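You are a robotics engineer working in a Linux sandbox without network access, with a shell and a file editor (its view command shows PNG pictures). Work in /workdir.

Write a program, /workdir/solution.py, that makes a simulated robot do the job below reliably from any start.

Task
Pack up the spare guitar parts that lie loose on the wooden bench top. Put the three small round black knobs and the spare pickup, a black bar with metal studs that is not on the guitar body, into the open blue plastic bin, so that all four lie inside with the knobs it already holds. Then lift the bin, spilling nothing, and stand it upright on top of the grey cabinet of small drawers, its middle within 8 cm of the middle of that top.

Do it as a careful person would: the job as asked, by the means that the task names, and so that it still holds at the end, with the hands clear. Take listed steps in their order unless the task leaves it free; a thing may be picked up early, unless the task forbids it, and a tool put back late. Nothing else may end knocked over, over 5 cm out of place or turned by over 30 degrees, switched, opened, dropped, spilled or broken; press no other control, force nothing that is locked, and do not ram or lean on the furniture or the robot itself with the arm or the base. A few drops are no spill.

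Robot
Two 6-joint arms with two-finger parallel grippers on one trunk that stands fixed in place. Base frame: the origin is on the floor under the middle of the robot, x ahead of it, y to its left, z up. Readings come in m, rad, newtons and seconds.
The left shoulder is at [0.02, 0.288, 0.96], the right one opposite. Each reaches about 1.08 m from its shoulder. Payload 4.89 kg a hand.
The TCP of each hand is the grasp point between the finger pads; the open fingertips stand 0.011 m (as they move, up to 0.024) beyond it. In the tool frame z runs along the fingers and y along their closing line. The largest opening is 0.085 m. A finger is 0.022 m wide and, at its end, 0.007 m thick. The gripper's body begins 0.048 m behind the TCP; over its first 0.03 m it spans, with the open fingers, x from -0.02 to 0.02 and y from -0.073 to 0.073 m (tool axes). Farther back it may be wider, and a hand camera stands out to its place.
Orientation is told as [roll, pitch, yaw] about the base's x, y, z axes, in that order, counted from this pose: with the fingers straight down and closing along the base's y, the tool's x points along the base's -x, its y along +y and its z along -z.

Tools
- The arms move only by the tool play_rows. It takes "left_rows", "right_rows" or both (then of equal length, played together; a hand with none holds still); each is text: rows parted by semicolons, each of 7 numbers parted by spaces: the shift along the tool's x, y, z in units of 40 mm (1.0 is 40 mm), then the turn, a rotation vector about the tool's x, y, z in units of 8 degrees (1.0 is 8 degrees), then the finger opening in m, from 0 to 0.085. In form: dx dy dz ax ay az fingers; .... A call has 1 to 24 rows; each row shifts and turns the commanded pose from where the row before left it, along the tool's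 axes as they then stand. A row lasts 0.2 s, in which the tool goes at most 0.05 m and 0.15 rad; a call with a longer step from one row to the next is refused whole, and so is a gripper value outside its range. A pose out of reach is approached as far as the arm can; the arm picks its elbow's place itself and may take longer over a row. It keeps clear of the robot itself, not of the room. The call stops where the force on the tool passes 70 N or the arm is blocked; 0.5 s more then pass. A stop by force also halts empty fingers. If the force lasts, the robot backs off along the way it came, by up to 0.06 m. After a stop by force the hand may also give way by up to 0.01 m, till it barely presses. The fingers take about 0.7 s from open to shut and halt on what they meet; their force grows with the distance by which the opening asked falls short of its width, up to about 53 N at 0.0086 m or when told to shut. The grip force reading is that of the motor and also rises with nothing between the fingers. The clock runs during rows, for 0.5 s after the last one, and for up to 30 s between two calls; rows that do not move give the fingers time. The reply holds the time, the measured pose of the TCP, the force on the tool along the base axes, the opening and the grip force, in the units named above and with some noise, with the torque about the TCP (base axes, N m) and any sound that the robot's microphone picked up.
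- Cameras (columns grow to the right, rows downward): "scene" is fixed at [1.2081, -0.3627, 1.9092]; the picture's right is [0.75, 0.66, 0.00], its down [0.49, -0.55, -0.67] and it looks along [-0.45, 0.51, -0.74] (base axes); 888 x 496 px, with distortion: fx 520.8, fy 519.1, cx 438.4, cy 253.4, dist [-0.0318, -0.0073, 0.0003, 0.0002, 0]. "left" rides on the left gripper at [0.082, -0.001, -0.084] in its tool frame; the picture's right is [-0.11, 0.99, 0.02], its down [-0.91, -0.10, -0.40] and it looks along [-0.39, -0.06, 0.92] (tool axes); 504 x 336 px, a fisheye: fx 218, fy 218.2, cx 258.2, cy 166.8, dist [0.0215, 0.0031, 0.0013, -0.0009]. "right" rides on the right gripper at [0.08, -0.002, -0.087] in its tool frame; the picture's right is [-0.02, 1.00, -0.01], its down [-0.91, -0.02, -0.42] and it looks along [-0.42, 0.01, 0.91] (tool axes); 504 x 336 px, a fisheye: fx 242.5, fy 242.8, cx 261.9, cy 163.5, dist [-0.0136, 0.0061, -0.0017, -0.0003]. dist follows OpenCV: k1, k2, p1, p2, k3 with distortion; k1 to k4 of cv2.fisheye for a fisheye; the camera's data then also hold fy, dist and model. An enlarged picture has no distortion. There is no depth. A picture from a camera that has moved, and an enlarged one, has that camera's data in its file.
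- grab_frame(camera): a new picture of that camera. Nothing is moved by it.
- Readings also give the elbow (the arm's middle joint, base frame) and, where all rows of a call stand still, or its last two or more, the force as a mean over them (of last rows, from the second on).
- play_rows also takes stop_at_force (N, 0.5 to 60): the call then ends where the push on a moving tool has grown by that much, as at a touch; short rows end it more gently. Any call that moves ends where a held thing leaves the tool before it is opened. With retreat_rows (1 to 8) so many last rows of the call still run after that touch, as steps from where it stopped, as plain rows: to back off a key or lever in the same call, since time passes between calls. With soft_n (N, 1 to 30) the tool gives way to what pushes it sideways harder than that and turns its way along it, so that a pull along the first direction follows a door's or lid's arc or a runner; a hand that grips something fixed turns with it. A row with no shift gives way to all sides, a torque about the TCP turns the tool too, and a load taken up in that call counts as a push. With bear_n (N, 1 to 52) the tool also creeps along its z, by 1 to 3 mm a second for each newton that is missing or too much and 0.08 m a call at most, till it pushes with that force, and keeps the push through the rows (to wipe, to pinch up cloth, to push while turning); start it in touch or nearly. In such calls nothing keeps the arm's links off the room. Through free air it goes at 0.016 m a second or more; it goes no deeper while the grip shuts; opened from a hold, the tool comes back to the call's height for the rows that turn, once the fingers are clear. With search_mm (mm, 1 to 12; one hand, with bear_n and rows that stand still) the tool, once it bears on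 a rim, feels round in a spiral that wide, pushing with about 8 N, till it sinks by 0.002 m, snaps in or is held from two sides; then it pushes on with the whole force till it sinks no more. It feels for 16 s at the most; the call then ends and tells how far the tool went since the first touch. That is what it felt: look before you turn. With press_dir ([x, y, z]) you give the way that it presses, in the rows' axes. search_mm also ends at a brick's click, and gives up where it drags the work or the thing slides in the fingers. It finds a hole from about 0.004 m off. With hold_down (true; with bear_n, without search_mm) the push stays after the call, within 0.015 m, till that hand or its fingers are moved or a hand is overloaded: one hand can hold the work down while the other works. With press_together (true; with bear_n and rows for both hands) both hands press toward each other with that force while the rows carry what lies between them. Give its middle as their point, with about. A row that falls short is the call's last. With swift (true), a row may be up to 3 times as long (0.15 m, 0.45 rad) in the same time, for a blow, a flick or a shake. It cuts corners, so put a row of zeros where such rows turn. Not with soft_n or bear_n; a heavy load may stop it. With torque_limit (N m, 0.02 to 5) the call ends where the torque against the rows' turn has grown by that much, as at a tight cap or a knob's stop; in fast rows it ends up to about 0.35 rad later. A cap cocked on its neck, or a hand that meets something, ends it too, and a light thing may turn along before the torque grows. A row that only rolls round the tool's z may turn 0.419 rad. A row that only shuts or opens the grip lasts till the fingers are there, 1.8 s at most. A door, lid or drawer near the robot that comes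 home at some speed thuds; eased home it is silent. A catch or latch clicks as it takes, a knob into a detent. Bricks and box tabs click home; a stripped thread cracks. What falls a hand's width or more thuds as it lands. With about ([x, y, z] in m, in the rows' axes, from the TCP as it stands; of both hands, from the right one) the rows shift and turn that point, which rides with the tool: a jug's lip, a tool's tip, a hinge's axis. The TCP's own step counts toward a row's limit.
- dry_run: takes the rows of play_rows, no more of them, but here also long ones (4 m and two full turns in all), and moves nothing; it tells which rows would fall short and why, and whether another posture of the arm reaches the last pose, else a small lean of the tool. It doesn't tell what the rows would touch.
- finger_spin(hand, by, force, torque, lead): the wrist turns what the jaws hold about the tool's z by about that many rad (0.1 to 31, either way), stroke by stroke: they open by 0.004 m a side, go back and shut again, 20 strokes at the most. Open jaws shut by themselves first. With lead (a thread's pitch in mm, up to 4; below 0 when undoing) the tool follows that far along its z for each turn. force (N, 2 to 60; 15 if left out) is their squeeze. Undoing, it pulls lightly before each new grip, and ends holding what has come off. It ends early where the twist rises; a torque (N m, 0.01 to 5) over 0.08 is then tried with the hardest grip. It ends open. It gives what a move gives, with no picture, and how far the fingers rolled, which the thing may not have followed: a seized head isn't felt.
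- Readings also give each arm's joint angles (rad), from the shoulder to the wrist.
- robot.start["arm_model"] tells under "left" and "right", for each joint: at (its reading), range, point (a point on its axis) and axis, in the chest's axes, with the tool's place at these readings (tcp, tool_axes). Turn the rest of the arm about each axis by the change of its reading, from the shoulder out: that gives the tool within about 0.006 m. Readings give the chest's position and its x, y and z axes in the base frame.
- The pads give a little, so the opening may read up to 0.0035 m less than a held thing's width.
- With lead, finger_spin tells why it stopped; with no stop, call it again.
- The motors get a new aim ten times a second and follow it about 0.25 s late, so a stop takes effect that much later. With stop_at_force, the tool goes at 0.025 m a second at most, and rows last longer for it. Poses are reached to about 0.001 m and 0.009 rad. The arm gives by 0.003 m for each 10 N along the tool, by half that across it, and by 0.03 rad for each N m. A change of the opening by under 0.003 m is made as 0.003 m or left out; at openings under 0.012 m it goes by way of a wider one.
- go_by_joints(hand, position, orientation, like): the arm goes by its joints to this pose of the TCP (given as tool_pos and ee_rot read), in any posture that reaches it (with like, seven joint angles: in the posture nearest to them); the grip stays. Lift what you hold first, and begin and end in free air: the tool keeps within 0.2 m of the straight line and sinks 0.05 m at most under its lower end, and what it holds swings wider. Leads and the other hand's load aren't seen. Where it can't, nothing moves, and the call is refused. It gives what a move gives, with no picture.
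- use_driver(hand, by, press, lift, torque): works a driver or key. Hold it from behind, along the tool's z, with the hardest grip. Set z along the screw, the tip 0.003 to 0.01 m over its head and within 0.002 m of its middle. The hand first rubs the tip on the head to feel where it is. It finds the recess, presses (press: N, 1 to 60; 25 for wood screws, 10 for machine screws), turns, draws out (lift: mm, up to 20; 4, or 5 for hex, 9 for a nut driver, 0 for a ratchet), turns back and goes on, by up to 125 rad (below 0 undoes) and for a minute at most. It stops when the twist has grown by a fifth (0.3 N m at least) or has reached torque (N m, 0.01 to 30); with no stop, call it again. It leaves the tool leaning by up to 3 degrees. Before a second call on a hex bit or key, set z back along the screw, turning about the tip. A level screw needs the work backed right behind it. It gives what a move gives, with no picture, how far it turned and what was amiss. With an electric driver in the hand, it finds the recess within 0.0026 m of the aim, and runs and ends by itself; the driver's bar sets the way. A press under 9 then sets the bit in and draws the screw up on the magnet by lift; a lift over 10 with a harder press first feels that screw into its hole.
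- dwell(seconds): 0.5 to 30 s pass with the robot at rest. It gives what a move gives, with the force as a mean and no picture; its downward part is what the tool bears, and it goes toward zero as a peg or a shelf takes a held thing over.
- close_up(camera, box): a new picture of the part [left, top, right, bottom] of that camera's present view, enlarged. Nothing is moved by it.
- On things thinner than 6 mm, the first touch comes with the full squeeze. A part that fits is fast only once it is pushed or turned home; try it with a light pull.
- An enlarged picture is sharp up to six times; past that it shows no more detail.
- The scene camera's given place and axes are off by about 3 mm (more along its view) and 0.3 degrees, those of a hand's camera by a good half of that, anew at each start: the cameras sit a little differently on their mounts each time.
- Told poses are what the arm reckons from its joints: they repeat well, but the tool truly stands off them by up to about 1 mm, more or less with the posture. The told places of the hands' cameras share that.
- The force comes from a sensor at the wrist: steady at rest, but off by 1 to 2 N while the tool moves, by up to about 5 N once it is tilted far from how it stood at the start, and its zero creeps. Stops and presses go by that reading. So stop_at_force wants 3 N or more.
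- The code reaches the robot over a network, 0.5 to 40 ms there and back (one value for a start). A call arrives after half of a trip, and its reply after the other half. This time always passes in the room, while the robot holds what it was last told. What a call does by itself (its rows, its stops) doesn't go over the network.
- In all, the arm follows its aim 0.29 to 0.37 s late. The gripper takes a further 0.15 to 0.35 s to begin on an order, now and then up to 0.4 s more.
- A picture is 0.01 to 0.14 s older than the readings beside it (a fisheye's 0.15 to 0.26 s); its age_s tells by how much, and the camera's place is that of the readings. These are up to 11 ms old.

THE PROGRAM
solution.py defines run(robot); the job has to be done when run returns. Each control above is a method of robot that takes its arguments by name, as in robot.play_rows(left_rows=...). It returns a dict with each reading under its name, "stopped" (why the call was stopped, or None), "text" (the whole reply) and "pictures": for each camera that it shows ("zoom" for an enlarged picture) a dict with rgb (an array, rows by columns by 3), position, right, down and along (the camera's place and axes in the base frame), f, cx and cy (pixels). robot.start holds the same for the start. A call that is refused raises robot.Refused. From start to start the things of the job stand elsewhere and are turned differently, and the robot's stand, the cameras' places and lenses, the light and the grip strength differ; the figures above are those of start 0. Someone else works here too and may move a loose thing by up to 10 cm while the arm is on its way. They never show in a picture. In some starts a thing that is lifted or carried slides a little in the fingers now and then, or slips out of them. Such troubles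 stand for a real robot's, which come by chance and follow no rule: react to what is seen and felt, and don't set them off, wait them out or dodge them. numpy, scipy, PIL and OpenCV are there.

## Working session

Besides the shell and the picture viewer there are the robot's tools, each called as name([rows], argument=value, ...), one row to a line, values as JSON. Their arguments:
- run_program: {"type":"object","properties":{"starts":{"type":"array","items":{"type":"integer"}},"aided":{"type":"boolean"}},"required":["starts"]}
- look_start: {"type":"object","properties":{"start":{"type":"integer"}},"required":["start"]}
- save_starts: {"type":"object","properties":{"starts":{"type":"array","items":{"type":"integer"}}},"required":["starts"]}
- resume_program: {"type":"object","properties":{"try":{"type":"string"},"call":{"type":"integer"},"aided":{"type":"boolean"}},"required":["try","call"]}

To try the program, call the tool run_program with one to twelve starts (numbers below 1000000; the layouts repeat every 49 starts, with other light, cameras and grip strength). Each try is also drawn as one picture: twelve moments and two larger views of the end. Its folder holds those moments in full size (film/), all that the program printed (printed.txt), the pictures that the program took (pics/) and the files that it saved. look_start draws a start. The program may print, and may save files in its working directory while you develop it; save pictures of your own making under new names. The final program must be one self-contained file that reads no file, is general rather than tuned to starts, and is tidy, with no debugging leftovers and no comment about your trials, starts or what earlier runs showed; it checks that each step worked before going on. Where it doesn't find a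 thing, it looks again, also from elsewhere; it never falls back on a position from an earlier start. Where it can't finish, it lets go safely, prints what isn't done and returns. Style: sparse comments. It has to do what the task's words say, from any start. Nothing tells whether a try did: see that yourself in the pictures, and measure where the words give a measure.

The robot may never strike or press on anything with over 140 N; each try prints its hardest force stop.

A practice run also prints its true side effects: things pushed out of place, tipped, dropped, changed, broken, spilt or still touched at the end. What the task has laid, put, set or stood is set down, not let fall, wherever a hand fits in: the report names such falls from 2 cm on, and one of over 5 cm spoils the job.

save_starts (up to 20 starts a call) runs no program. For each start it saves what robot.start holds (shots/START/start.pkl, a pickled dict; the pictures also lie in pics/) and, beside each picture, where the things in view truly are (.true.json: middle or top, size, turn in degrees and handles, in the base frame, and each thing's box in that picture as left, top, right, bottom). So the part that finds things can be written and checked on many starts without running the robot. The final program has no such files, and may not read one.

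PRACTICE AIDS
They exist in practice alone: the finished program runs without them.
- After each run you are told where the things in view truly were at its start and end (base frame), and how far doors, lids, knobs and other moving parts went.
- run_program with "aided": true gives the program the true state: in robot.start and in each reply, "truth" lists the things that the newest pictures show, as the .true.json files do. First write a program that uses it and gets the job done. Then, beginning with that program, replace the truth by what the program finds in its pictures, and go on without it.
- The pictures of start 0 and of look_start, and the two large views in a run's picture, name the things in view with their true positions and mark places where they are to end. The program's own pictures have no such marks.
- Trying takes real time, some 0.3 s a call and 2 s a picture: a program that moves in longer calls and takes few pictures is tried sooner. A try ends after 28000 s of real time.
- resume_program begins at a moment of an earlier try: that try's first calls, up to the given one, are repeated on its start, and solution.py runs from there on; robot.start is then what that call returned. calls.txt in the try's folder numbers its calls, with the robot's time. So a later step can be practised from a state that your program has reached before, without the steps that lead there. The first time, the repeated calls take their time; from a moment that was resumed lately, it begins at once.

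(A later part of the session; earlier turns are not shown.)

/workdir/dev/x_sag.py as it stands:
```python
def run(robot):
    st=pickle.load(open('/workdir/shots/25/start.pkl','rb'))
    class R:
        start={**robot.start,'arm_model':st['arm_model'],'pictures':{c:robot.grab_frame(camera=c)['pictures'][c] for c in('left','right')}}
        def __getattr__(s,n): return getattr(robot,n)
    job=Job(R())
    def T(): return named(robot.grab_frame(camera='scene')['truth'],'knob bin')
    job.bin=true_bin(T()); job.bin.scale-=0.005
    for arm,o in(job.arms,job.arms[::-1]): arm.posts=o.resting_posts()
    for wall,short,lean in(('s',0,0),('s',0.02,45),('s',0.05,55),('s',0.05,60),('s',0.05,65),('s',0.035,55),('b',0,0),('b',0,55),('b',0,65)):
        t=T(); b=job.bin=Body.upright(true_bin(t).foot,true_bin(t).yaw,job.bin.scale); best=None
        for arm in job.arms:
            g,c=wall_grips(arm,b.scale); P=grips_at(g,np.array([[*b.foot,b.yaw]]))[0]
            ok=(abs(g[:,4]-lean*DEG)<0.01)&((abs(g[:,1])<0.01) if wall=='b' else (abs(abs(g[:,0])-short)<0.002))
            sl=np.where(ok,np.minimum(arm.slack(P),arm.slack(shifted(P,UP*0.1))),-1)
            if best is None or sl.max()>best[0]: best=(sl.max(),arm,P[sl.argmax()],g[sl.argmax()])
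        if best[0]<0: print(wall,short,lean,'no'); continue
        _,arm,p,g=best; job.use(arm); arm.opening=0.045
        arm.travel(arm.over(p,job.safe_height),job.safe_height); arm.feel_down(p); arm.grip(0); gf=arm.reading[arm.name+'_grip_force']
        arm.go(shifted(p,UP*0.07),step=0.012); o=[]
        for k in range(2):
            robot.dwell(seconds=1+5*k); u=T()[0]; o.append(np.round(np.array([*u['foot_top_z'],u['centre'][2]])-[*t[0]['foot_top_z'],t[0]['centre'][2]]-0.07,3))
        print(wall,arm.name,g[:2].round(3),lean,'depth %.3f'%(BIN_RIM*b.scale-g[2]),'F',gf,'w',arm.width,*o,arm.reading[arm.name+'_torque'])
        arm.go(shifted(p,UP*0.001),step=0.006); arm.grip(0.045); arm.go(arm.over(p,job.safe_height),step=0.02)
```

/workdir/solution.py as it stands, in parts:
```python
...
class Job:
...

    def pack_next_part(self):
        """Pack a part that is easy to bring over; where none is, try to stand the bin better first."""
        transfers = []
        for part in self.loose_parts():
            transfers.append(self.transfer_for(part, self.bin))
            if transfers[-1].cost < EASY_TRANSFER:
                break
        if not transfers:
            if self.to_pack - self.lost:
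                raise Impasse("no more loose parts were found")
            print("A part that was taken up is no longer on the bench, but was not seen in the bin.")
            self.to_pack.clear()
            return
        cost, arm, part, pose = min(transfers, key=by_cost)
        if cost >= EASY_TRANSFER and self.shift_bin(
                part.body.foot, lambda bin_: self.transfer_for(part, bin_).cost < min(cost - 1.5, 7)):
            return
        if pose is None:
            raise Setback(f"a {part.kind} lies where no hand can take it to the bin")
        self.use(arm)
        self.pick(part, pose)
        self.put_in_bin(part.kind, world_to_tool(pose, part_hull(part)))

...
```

```bash
cd /workdir && sed -i "s/arm.go(shifted(p,UP\*0.07),step=0.012); o=\[\]/o=[arm.try_go(shifted(p,UP*0.07),step=0.012),arm.reading['stopped'] and arm.reading['stopped'][:18]]/; s/for wall,short,lean in((.*/for wall,short,lean in(('s',0.05,55),('s',0.05,60),('s',0,0),('s',0.05,65),('s',0.035,55),('s',0.02,55),('b',0,0),('b',0,55),('b',0,65)):/; s/arm.go(shifted(p,UP\*0.001)/arm.try_go(shifted(p,UP*0.001)/" dev/x_sag.py && cat src/*.py dev/rec.py dev/x_sag.py > solution.py; grep -h 'pick/grip\|left the tool;.*{\|slipped' runs/014_start2/log.txt runs/014_start4/log.txt runs/014_start25/log.txt runs/011_start9/log.txt | grep -v '_part !!' | cut -c1-70 | sed 's/pack_next_part//; s/play_rows stopped in//' | tr -s ' ' | tr '\n' ';'
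```

```text
 134 p26 //pick/grip (right 0) -> 0.0196 ; [144] row 8 (right hand): the held thing left ; 144 p27 //put_in_bin !! the knob slipped out of the fi; 192 p33 //pick/grip (right 0) -> 0.0196 ; 257 p41 //pick/grip (right 0) -> 0.0192 ; 361 p52 //pick/grip (right 0) -> 0.0189 ; [368] row 18 (right hand): the held thing left; 503 p80 //pick/grip (right 0) -> 0.0189 ; 136 p26 //pick/grip (right 0) -> 0 ; 189 p34 //pick/grip (right 0) -> 0.0195 ; [195] row 15 (right hand): the held thing left; 276 p56 //pick/grip (right 0) -> 0.0195 ; 325 p63 //pick/grip (right 0) -> 0.0195 ; 388 p70 //pick/grip (right 0) -> 0.0192 ; [396] row 22 (right hand): the held thing left; 452 p82 //pick/grip (right 0) -> 0.0189 ; 118 p28 //pick/grip (left 0) -> 0.0198 ; 188 p35 //pick/grip (right 0) -> 0.0198 ; [192] row 9 (right hand): the held thing left ; 285 p61 //pick/grip (right 0) -> 0.0198 ; 326 p68 //pick/grip (right 0) -> 0.0195 ; 397 p75 //pick/grip (right 0) -> 0.0195 ; [628] row 7 (left hand): the held thing left t; 118 p30 /pack/pick/grip (left 0) -> 0.0195 ; [125] row 20 (left hand): the held thing left ; 160 p36 /pack/pick/grip (left 0) -> 0.0195 ; 226 p43 /pack/pick/grip (right 0) -> 0.0195 ; [228] row 6 (right hand): the held thing left ; 271 p52 /pack/pick/grip (right 0) -> 0.0195 ; 314 p59 /pack/pick/grip (left 0) -> 0.0201 ; 366 p66 /pack/pick/grip (right 0) -> 0.0192 ;
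```

resume_program(try="014_start25", call=234, aided=true)

```text
start 25: the program ran to its end; ended at 657 s after 102 calls; force stops 0; side effects: none; picture: runs/016_start25/film.png
truly, at the start (base frame, m): control knob middle [0.502, -0.004, 0.932], turned -35.0 degrees; knob bin middle [0.637, -0.196, 0.991], turned 121.0 degrees; control knob middle [0.399, 0.143, 0.932], turned -30.0 degrees; control knob middle [0.473, 0.136, 0.932], turned -173.0 degrees; spare pickup middle [0.44, 0.038, 0.933], turned 26.0 degrees; parts cabinet top top [1.023, 0.617, 1.247], turned -48.0 degrees
truly, at the end (base frame, m): control knob middle [0.55, -0.233, 0.936], turned -42.0 degrees; knob bin middle [0.64, -0.201, 0.991], turned 122.0 degrees; control knob middle [0.583, -0.284, 0.936], turned -97.0 degrees; control knob middle [0.574, -0.258, 0.936], turned 105.0 degrees; spare pickup middle [0.584, -0.224, 0.937], turned -42.0 degrees; parts cabinet top top [1.023, 0.617, 1.247], turned -48.0 degrees; dome knob middle [0.633, -0.203, 0.938], turned 93.0 degrees; skirted knob middle [0.609, -0.173, 0.935], turned 137.0 degrees; barrel knob middle [0.659, -0.24, 0.935], turned 45.0 degrees; barrel knob middle [0.664, -0.185, 0.935], turned -50.0 degrees; skirted knob middle [0.688, -0.219, 0.935], turned -97.0 degrees; dome knob middle [0.66, -0.146, 0.938], turned -3.0 degrees; dome knob middle [0.729, -0.197, 0.938], turned 121.0 degrees; skirted knob middle [0.715, -0.153, 0.935], turned 169.0 degrees; barrel knob middle [0.7, -0.122, 0.935], turned -145.0 degrees; bass neck middle [0.74, 0.025, 0.945], turned -48.0 degrees
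s right [-0.05   0.078] 55 depth 0.014 F 25.9 w 0.0032 True None [-0.007 -0.    -0.004] [-0.007 -0.    -0.004] [0.24, 0.26, -0.26]
s right [-0.05   0.078] 60 depth 0.008 F 25.9 w 0.0032 True None [-0.008  0.001 -0.004] [-0.008  0.001 -0.004] [0.25, 0.25, -0.27]
s right [ 0.    -0.078] 0 depth 0.020 F 26.3 w 0.0032 True None [-0.005  0.002 -0.002] [-0.005  0.002 -0.002] [-0.43, -0.36, -0.03]
s right [-0.05   0.078] 65 depth 0.004 F 25.7 w 0.0035 True None [-0.008  0.001 -0.004] [-0.008  0.001 -0.004] [0.27, 0.27, -0.24]
s right [-0.035  0.078] 55 depth 0.014 F 26.7 w 0.0032 True None [-0.007 -0.    -0.004] [-0.007 -0.    -0.004] [0.38, 0.16, -0.17]
s 0.02 55 no
b right [-0.124  0.   ] 0 depth 0.020 F 25.9 w 0.0035 True None [-0.012  0.001 -0.006] [-0.011  0.001 -0.006] [-0.43, 0.73, -0.03]
b left [-0.124  0.   ] 55 depth 0.014 F 25.7 w 0.0048 True None [-0.024  0.001 -0.012] [-0.025  0.001 -0.013] [0.12, 0.93, -0.06]
b left [-0.124  0.   ] 65 depth 0.004 F 25.8 w 0.0061 True None [-0.038 -0.    -0.02 ] [-0.039 -0.    -0.02 ] [0.11, 0.88, -0.11]
```

```bash
cd /workdir && ls . src dev && wc -l src/*.py && cat build.sh why.sh && cat src/00_head.py src/10_geometry.py src/20_view.py
```

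```text
.:
build.sh
dev
mont.py
pics
runs
shots
solution.py
src
start0
summ.py
view
why.sh

dev:
base.py
e1.py
e2.py
e3.py
e4.py
e5.py
ed.py
g1.py
g2.py
g3.py
g4.py
g5.py
g6.py
lib.py
rec.py
show.py
t1.py
t10.py
t11.py
t12.py
t2.py
t3.py
t4.py
t5.py
t6.py
t7.py
t8.py
t9.py
trace.py
v.py
x_dry.py
x_grip.py
x_sag.py

src:
00_head.py
10_geometry.py
20_view.py
21_bin.py
22_bench.py
23_cabinet.py
24_parts.py
30_arm.py
40_plans.py
50_job.py
   36 src/00_head.py
  174 src/10_geometry.py
  129 src/20_view.py
   76 src/21_bin.py
  102 src/22_bench.py
   62 src/23_cabinet.py
  104 src/24_parts.py
  210 src/30_arm.py
  185 src/40_plans.py
  481 src/50_job.py
 1559 total
#!/bin/sh
cd /workdir
if [ "$1" = final ]; then cat src/*.py > solution.py; else cat src/*.py dev/rec.py dev/trace.py $1 > solution.py; fi
python -c "import ast;ast.parse(open('solution.py').read())" && wc -l solution.py
#!/bin/sh
for r in /workdir/runs/$1; do echo "== $r"; grep '!!\|\[[0-9]*\] [a-z]' $r/log.txt | grep -v 'changed by as much.*{}\|/pack !!' | cut -c1-${2:-240} | head -${3:-12}; done
"""Pack the loose knobs and the spare pickup into the blue bin and stand the bin on the drawer cabinet.

A pose is [x, y, z, yaw, lean, roll]; a positive lean points the fingers towards the yaw direction.
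Shapes are given at a nominal size; their scale and all places are measured in each run.
"""
from collections import Counter, namedtuple
from dataclasses import dataclass

import cv2
import numpy as np
from scipy import ndimage, optimize
from scipy.spatial.transform import Rotation

UP = np.array([0.0, 0.0, 1.0])
FINGERS_DOWN = np.diag([-1.0, 1.0, -1.0])
DEG = np.pi / 180

BIN_X, BIN_Y, BIN_RIM, BIN_LIP = 0.124, 0.0785, 0.132, 0.073  # half length, half width, heights; +x is the low front
BIN_WALL, BIN_RETURN = 0.003, 0.012
CABINET_X, CABINET_Y, CABINET_HEIGHT = 0.21, 0.083, 0.312  # half length, half depth, height; -y is the drawer side
KNOB_RADIUS, KNOB_HEIGHT = 0.0125, 0.017
PICKUP_X, PICKUP_Y, PICKUP_HEIGHT = 0.0495, 0.01, 0.019

PLACE, PLACE_AND_SCALE = (0, 1, 3), (0, 1, 3, 6)  # what a fit may change, of [x, y, z, yaw, lean, roll, scale]
FAR_TRUST = 0.4  # the weight of the scene camera beside a hand camera that is close by
MOST_STEPS = 45


class Setback(Exception):
    """A step did not work as planned."""


class Impasse(Setback):
    """A step did not work, and trying it again would not help."""


# ---------------------------------------------------------------- geometry

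def wrap(angle):
    return (angle + np.pi) % (2 * np.pi) - np.pi


def heading(angle):
    return np.stack([np.cos(angle), np.sin(angle), np.zeros_like(angle)], -1)


def unit(v):
    return v / (np.linalg.norm(v, axis=-1, keepdims=True) + 1e-12)


def level_distance(a, b):
    return np.linalg.norm(a[..., :2] - b[..., :2], axis=-1)


def grid(*ranges):
    return np.stack(np.meshgrid(*ranges, indexing="ij"), -1).astype(float)


def combinations(*ranges):
    return grid(*ranges).reshape(-1, len(ranges))


def rotation(angles):
    angles = np.asarray(angles, float)
    flat = Rotation.from_euler("ZYX", angles.reshape(-1, 3) * [1, -1, 1]).as_matrix()
    return flat.reshape(angles.shape[:-1] + (3, 3))


def tool_axes(pose):
    return rotation(pose[..., 3:]) @ FINGERS_DOWN


def tool_to_world(pose, points):
    return points @ np.swapaxes(tool_axes(pose), -1, -2) + pose[..., None, :3]


def world_to_tool(pose, points):
    return (points - pose[:3]) @ tool_axes(pose)


def shifted(pose, shift):
    pose = np.array(pose, float)
    pose[..., :3] += shift
    return pose


def at_height(pose, z):
    pose = np.array(pose, float)
    pose[..., 2] = z
    return pose


def polyline(corners, step):
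    corners = np.asarray(corners, float)
    legs = [np.linspace(a, b, int(np.linalg.norm(b - a) / step) + 1, endpoint=False)
            for a, b in zip(corners, corners[1:])]
    return np.vstack(legs + [corners[-1:]])


def edge_samples(edges, step):
    """Points inside the given segments, with the direction of the segment at each."""
    points, directions = [], []
    for a, b in np.asarray(edges, float):
        count = int(np.linalg.norm(b - a) / step) + 1
        points.append(a + (b - a) * (np.arange(count)[:, None] + 0.5) / count)
        directions.append(np.tile(unit(b - a), (count, 1)))
    return np.vstack(points), np.vstack(directions)


def box_distance(points, low, high):
    outside = np.maximum(np.asarray(low) - points, points - np.asarray(high))
    return np.linalg.norm(np.maximum(outside, 0), axis=-1) + np.minimum(outside.max(-1), 0)


@dataclass
class Body:
    """A rigid thing: the middle of its foot, its [yaw, lean, roll] and its scale."""
    foot: np.ndarray
    angles: np.ndarray
    scale: float

    @classmethod
    def upright(cls, foot, yaw, scale):
        return cls(np.array(foot, float), np.array([yaw, 0.0, 0.0]), scale)

    @property
    def yaw(self):
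        return self.angles[0]

    def to_world(self, points):
        return np.asarray(points) * self.scale @ rotation(self.angles).T + self.foot

    def to_local(self, points):
        return (points - self.foot) @ rotation(self.angles) / self.scale

    def nudged(self, change):
        return Body(self.foot + change[:3], self.angles + change[3:6], self.scale + change[6])


def carried_along(pose, before, after):
    """The pose that stands to the upright body `after` as this one does to `before`."""
    return np.array([*after.to_world(before.to_local(pose[:3])), pose[3] + after.yaw - before.yaw, *pose[4:]])


def moved_with(body, start, end):
    """The upright body after the hand has taken it from one pose to another of the same lean."""
    foot = tool_to_world(end, world_to_tool(start, body.foot[None]))[0]
    return Body.upright(foot, body.yaw + end[3] - start[3], body.scale)


def tip_length(opening):
    """How far the fingertips stand beyond the TCP."""
    return np.sqrt(0.0571 ** 2 - (opening / 2 - 0.0055) ** 2) - 0.0332


def finger_points(opening):
    """Outline of the finger on the tool's +y side."""
    tip, pad = tip_length(opening), opening / 2
    knuckle_y = np.interp(opening, [0, 0.03, 0.085], [0.0615, 0.0655, 0.069])
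    knuckle_z = np.interp(opening, [0, 0.085], [-0.063, -0.086])
    outer = polyline([(0.011, pad, tip - 0.037), (0.011, pad, tip), (0.011, pad + 0.007, tip),
                      (0.009, pad + 0.014, tip - 0.006), (0.013, pad + 0.014, tip - 0.036),
                      (0.013, pad + 0.031, tip - 0.047), (0.013, knuckle_y, knuckle_z + 0.004),
                      (0.013, knuckle_y, knuckle_z - 0.004), (0.015, 0.04, -0.095)], 0.01)
    inner = polyline([(0.0195, pad + 0.012, tip - 0.04), (0.0195, 0.02, -0.08)], 0.01)
    half = np.vstack([outer, inner])
    return np.vstack([half, half * [-1, 1, 1]])


def hand_points(opening, lens):
    """Outline of the whole hand in tool axes: fingers, palm, body, connector box and camera."""
    finger = finger_points(opening)
    palm = [polyline([(side * 0.014, y, -0.048), (side * 0.02, y, -0.078)], 0.01)
            for side in (-1, 1) for y in (-0.016, 0, 0.016)]
    body = [0.039 * heading(np.arange(16) * np.pi / 8) + UP * z for z in (-0.1, -0.115, -0.13, -0.16, -0.2)]
    connector = combinations([-0.056], [-0.018, 0, 0.018], [-0.081, -0.094, -0.107, -0.12])
    camera = [lens + polyline([(-0.045, y, -0.028), (-0.015, y, -0.006), (0.009, y, 0.005), (0.02, y, -0.018)], 0.01)
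              for y in (-0.015, 0, 0.015)]
    return np.vstack([finger, finger * [1, -1, 1], *palm, *body, connector, *camera])


def bin_faces():
    x, y, rim, lip, inner = BIN_X, BIN_Y, BIN_RIM, BIN_LIP, BIN_Y - BIN_RETURN
    return [[(-x, -y, 0), (x, -y, 0), (x, y, 0), (-x, y, 0)],
            [(-x, -y, 0), (-x, y, 0), (-x, y, rim), (-x, -y, rim)],
            [(-x, y, 0), (x, y, 0), (x, y, rim), (-x, y, rim)],
            [(-x, -y, 0), (x, -y, 0), (x, -y, rim), (-x, -y, rim)],
            [(x, -y, 0), (x, y, 0), (x, y, rim), (x, inner, rim), (x, inner, lip),
             (x, -inner, lip), (x, -inner, rim), (x, -y, rim)]]


BIN_OUTLINES = [polyline(face + face[:1], 0.02) for face in bin_faces()]
BIN_EDGES = edge_samples(sorted({tuple(sorted(edge)) for face in bin_faces()
                                 for edge in zip(face, face[1:] + face[:1])}), 0.008)


def distance_to_bin_walls(bin_, points):
    local = bin_.to_local(points)
    local[..., 1] = abs(local[..., 1])
    walls = [((-BIN_X, BIN_Y - BIN_WALL, 0), (BIN_X, BIN_Y, BIN_RIM)),
             ((-BIN_X, -BIN_Y, 0), (BIN_WALL - BIN_X, BIN_Y, BIN_RIM)),
             ((BIN_X - BIN_WALL, -BIN_Y, 0), (BIN_X, BIN_Y, BIN_LIP)),
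             ((BIN_X - BIN_WALL, BIN_Y - BIN_RETURN, 0), (BIN_X, BIN_Y, BIN_RIM))]
    return bin_.scale * np.min([box_distance(local, *wall) for wall in walls], axis=0)


def distance_to_bin(bin_, points):
    return bin_.scale * box_distance(bin_.to_local(points), (-BIN_X, -BIN_Y, -1), (BIN_X, BIN_Y, BIN_RIM))


# ---------------------------------------------------------------- pictures

def blur(image, sigma):
    return cv2.GaussianBlur(image, (0, 0), sigma)


def disc(radius):
    size = 2 * int(round(radius)) + 1
    return cv2.getStructuringElement(cv2.MORPH_ELLIPSE, (size, size))


def sample(image, pixels):
    """Bilinear lookup at any array of pixels; zero outside the image."""
    count = pixels[..., 0].size
    padded = np.zeros((max(1, -(-count // 1024)) * 1024, 2), np.float32)
    padded[:count] = np.clip(pixels.reshape(-1, 2), -9999, 9999)
    values = cv2.remap(image, padded.reshape(-1, 1024, 2), None, cv2.INTER_LINEAR)
    return values.reshape((-1,) + image.shape[2:])[:count].reshape(pixels.shape[:-1] + image.shape[2:])


class View:
    """A picture with its camera. `hidden` lists point clouds whose outlines block the sight."""

    def __init__(self, picture, hidden=(), trust=1.0):
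        self.trust = trust
        self.position = np.asarray(picture["position"], float)
        self.axes = np.stack([picture["right"], picture["down"], picture["along"]], 1)
        self.focal = np.array([picture["f"], picture.get("fy", picture["f"])])
        self.centre = np.array([picture["cx"], picture["cy"]])
        self.dist = picture.get("dist")
        self.fisheye = picture.get("model") == "fisheye"
        self.rgb = blur(picture["rgb"].astype(np.float32), 0.7)
        red, green, blue = np.moveaxis(self.rgb, -1, 0)
        self.blueness = (blue - np.maximum(red, green)) / (blue + 10)
        self.blue = np.clip((self.blueness - 0.07) / 0.1, 0, 1)
        self.clear = self._clear_pixels(hidden)

    def _clear_pixels(self, hidden):
        blocked = np.zeros(self.rgb.shape[:2], np.uint8)
        if self.fisheye:
            offsets = grid(*map(np.arange, blocked.shape))[..., ::-1] - self.centre
            blocked[np.linalg.norm(offsets / self.focal, axis=-1) > 1.08] = 1
        for cloud in hidden:
            ahead = cloud[(cloud - self.position) @ self.axes[:, 2] > 0.01]
            if len(ahead) > 2:
                cv2.fillConvexPoly(blocked, cv2.convexHull(self.pixels(ahead)), 1)
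        return 1 - cv2.dilate(blocked, disc(5)).astype(np.float32)

    def project(self, points):
        x, y, z = np.moveaxis((np.asarray(points) - self.position) @ self.axes, -1, 0)
        k = self.dist
        if self.fisheye:
            radius = np.hypot(x, y) + 1e-12
            angle = np.minimum(np.arctan2(radius, z), 1.5)
            gain = angle * np.polyval([*k[3::-1], 1], angle ** 2) / radius
            u, v = x * gain, y * gain
        else:
            u, v = x / np.maximum(z, 1e-3), y / np.maximum(z, 1e-3)
            if k is not None:
                r2 = np.minimum(u * u + v * v, 2)
                gain = np.polyval([k[4], k[1], k[0], 1], r2)
                u, v = (u * gain + 2 * k[2] * u * v + k[3] * (r2 + 2 * u * u),
                        v * gain + 2 * k[3] * u * v + k[2] * (r2 + 2 * v * v))
        return np.stack([u, v], -1) * self.focal + self.centre - 0.5

    def pixels(self, points):
        return np.clip(self.project(points), -9999, 9999).round().astype(np.int32)

    def sees(self, pixels):
        return sample(self.clear, pixels) > 0.99

    def pixel_size(self, points):
        return np.linalg.norm(points - self.position, axis=-1) / self.focal[0]

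    def edge_normals(self, points, directions):
        along = unit(self.project(points + 0.001 * directions) - self.project(points))
        return along[..., ::-1] * [1, -1]


def colour_edge_strength(view, pixels, normals):
    """The step in brightness and, with more weight, in tint across the normals."""
    step = np.log((sample(view.rgb, pixels + 1.5 * normals) + 20) / (sample(view.rgb, pixels - 1.5 * normals) + 20))
    mean = step.mean(-1)
    return 25 * np.hypot(mean, 3 * np.linalg.norm(step - mean[..., None], axis=-1))


def fit_to_edges(views, body, edges_of, strength_of, free, reaches):
    """Move the body until its edges lie on those in the pictures.

    `free` tells what may change; `reaches` are the search distances of the passes.
    Returns the body and the share of its visible edge points that found a match.
    """
    def moved(values):
        change = np.zeros(7)
        change[list(free)] = values
        return body.nudged(change)

    def misses(values):
        trial = moved(values)
        return np.concatenate([((view.project(trial.to_world(local)) - found) * normals).sum(1) * size
                               for view, local, found, normals, size in matches] + [0.02 * values])

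    share = 0.0
    for reach in reaches:
        matches, visible = [], 0
        for view in views:
            local, normals = edges_of(view, body)
            if not len(local):
                continue
            world = body.to_world(local)
            pixels, size = view.project(world), view.pixel_size(world)
            span = int(np.clip(reach / np.median(size), 3 / view.trust, 60))
            steps = np.arange(-span, span + 0.1, 0.5)
            lines = pixels[:, None] + steps[:, None] * normals[:, None]
            strength = strength_of(view, lines, normals[:, None]) * view.sees(lines)
            best = (strength * (1 - 0.6 * (steps / span) ** 2)).argmax(1)
            rows = np.arange(len(best))
            good = strength[rows, best] > 1
            visible += view.sees(pixels).sum()
            matches.append((view, local[good], lines[rows, best][good], normals[good], view.trust * size[good]))
        if sum(len(match[1]) for match in matches) < 15:
            return body, 0.0
        result = optimize.least_squares(misses, np.zeros(len(free)), loss="cauchy", f_scale=reach / 4,
                                        x_scale=0.01, max_nfev=8)
        body = moved(result.x)
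        share = min(1.0, (abs(result.fun[:-len(free)]) < reach / 2).sum() / max(visible, 30))
    return body, share
```

```bash
cd /workdir && cat src/21_bin.py src/22_bench.py
```

```text
# ---------------------------------------------------------------- seeing the bin

def bin_silhouette(view, bin_):
    mask = np.zeros(view.blue.shape, np.float32)
    for outline in BIN_OUTLINES:
        cv2.fillPoly(mask, [view.pixels(bin_.to_world(outline))], 1)
    return mask


def bin_contour(view, bin_):
    local, directions = BIN_EDGES
    world = bin_.to_world(local)
    pixels, normals = view.project(world), view.edge_normals(world, directions @ rotation(bin_.angles).T)
    mask = bin_silhouette(view, bin_)
    outward = sample(mask, pixels - 3 * normals) - sample(mask, pixels + 3 * normals)
    keep = (abs(outward) > 0.9) & view.sees(pixels - 3 * normals) & view.sees(pixels + 3 * normals)
    return local[keep], (normals * np.sign(outward)[:, None])[keep]


def blue_edge_strength(view, pixels, normals):
    step = np.linalg.norm(sample(view.rgb, pixels + normals) - sample(view.rgb, pixels - normals), axis=-1)
    ends = sample(view.blue, pixels - 3 * normals) - sample(view.blue, pixels + 3 * normals)
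    return step * ends * view.sees(pixels + 3 * normals) / 5


def blue_overlap(views, bin_):
    shares = []
    for view in views:
        mask = bin_silhouette(view, bin_)
        near = cv2.dilate(mask, np.ones((41, 41), np.uint8)) * view.clear
        union = (np.maximum(mask, view.blue) * near).sum()
        if union > 300:
            shares.append((mask * view.blue * near).sum() / union)
    return np.mean(shares) if shares else 0.0


def fit_bin(views, bin_, free, reaches=(0.02, 0.01, 0.005, 0.004)):
    return fit_to_edges(views, bin_, bin_contour, blue_edge_strength, free, reaches)


def search_bin(views, foot, scale, free):
    """Fit the bin near a place without knowing which way it faces."""
    fits = [fit_bin(views, Body.upright(foot, yaw, scale), PLACE, (0.05, 0.04, 0.03))[0]
            for yaw in np.arange(8) * np.pi / 4]
    fits = [fit_bin(views, fit, free, (0.03, 0.02, 0.015)) for fit in fits]
    return max(fits, key=lambda fit: blue_overlap(views, fit[0]) + 0.3 * fit[1])


def track_bin(views, bin_, free=PLACE):
    """The bin at or near the place where it was, or None."""
    fit, share = fit_bin(views, bin_, free, (0.015, 0.008, 0.004, 0.004))
    if share > 0.4 and blue_overlap(views, fit) > 0.7:
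        return fit
    afresh = fit_bin(views, search_bin(views, bin_.foot, bin_.scale, PLACE)[0], free)
    fit, share = max((fit, share), afresh, key=lambda fit: blue_overlap(views, fit[0]) + 0.3 * fit[1])
    return fit if share > 0.3 and blue_overlap(views, fit) > 0.6 else None


def displacement(bin_, other):
    corners = combinations([-BIN_X, BIN_X], [-BIN_Y, BIN_Y], [0])
    return level_distance(bin_.to_world(corners), other.to_world(corners)).max()


def spot_bin(views):
    """The bin where most views agree on a blue volume of its size, or None."""
    cells = grid(np.arange(0.2, 1.3, 0.025), np.arange(-1, 1, 0.025), np.arange(0.6, 1.25, 0.025))
    votes = np.sort([sample(np.clip(view.blueness / 0.3, 0, 1) ** 2 * view.clear, view.project(cells))
                     for view in views], axis=0)
    density = ndimage.uniform_filter(votes[-2] * votes.sum(0), 5)
    if density.max() < 0.2:
        return None
    middle = cells[density > 0.85 * density.max()].mean(0)
    bin_, share = search_bin(views, middle - UP * BIN_RIM / 2, 1.0, (*PLACE_AND_SCALE, 2))
    return bin_ if share > 0.4 and 0.7 < bin_.scale < 1.3 else None


# ---------------------------------------------------------------- seeing the bench

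class Plan:
    """A square grid on a level plane, on which pictures are laid out as seen from above."""

    def __init__(self, middle, half, cell):
        self.middle, self.cell, self.count = np.array(middle, float), cell, int(half / cell)
        steps = np.arange(-self.count, self.count + 1) * cell
        self.points = grid(steps, steps, [0])[:, :, 0] + self.middle

    def picture(self, view):
        pixels = view.project(self.points)
        spread = 0.4 * self.cell / view.pixel_size(self.middle)
        return sample(blur(view.rgb, spread) if spread > 0.6 else view.rgb, pixels), view.sees(pixels)

    def room(self, free):
        """A function for the distance from points to the nearest cell that is not free; negative inside those."""
        distances = self.cell * (ndimage.distance_transform_edt(free) - ndimage.distance_transform_edt(~free))
        distances = distances.astype(np.float32)
        return lambda points: sample(distances, (points - self.middle)[..., 1::-1] / self.cell + self.count)


def large_patches(mask, cells):
    labels, _ = ndimage.label(mask)
    return (labels > 0) & (np.bincount(labels.ravel())[labels] >= cells)


def compare_with_wood(rgb, where):
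    """Brightness relative to the wood that prevails in `where`, and the distance from its tint."""
    light = rgb[..., :2].mean(-1) + 1
    wood = np.median(rgb[where & (light >= np.percentile(light[where], 55))], axis=0)
    tint = (rgb + 2) / (rgb + 2).sum(-1, keepdims=True) - wood / wood.sum()
    return light / wood[:2].mean(), np.linalg.norm(tint, axis=-1)


def wood_in(view, plan, where):
    rgb, seen = plan.picture(view)
    if (seen & where).sum() < 1500:
        return np.zeros_like(seen)
    light, tint = compare_with_wood(rgb, seen & where)
    return seen & (light > 0.6) & (light < 1.5) & (tint < 0.045)


def corner_contour(view, corner):
    local, directions = edge_samples([[(0, 0, 0), (0.3, 0, 0)], [(0, 0, 0), (0, 0.3, 0)]], 0.008)
    return local, view.edge_normals(corner.to_world(local), directions @ rotation(corner.angles).T)


def spot_corner(views, bin_):
    """The corner, next to the robot, of the top that the bin stands on; its x and y run along the edges."""
    plan = Plan(bin_.foot, 0.95, 0.005)
    near_bin = np.linalg.norm(plan.points - bin_.foot, axis=-1) < 0.4
    near_robot = np.linalg.norm(plan.points[..., :2], axis=-1) < np.linalg.norm(bin_.foot[:2]) + 0.25
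    wood = (np.sum([wood_in(view, plan, near_bin) for view in views], axis=0) >= 2) & near_robot
    points = plan.points[large_patches(ndimage.binary_opening(wood, disc(3)), 1200)]
    if len(points) < 2000:
        return None

    def edge(angle):
        depth = points @ heading(angle)
        start = np.percentile(depth, 0.3)
        return start * heading(angle), (abs(depth - start) < 0.012).sum()

    away = np.arctan2(points[:, 1].mean(), points[:, 0].mean())
    yaw = max(away + np.arange(-90, 0, 0.5) * DEG, key=lambda a: edge(a)[1] + edge(a + np.pi / 2)[1])
    corner = Body.upright(edge(yaw)[0] + edge(yaw + np.pi / 2)[0] + UP * bin_.foot[2], yaw, 1.0)
    return fit_to_edges(views, corner, corner_contour, colour_edge_strength, [0, 1, 3], (0.025, 0.012))[0]


class Bench:
    """The bench top, with a chart of where it was last seen to be bare."""

    def __init__(self, corner):
        self.corner, self.height = corner, corner.foot[2]
        self.chart = Plan(corner.to_world([0.35, 0.35, 0]), 0.85, 0.002)
        self.on_top = self.from_edge(self.chart.points) > 0
        self.bare, self.charted = np.zeros_like(self.on_top), np.zeros_like(self.on_top)

    def from_edge(self, points):
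        return self.corner.to_local(points)[..., :2].min(-1)

    def update(self, view, bin_):
        rgb, seen = self.chart.picture(view)
        behind_bin = sample(bin_silhouette(view, bin_), view.project(self.chart.points)) > 0
        seen = ndimage.binary_erosion(seen & ~behind_bin, iterations=5)
        if (seen & self.on_top).sum() > 500:
            light, tint = compare_with_wood(rgb, seen & self.on_top)
            steps = cv2.morphologyEx(np.log(rgb + 15), cv2.MORPH_GRADIENT, disc(1)).max(-1)
            things = large_patches(seen & ((steps > 0.2) | (light < 0.35) | (tint > 0.08)), 40)
            self.bare[seen] = (self.on_top & ~things)[seen]
            self.charted |= seen
        self.bare |= self.on_top & ~seen & (distance_to_bin(bin_, self.chart.points) < 0.015)

    def clear(self, points):
        for point in points:
            self.bare |= self.on_top & (level_distance(self.chart.points, point) < 0.016)

    def room(self, unseen_is_free=False):
        unseen = self.on_top & ~self.charted
        return self.chart.room(large_patches(self.bare | (unseen & unseen_is_free), 4000))
```

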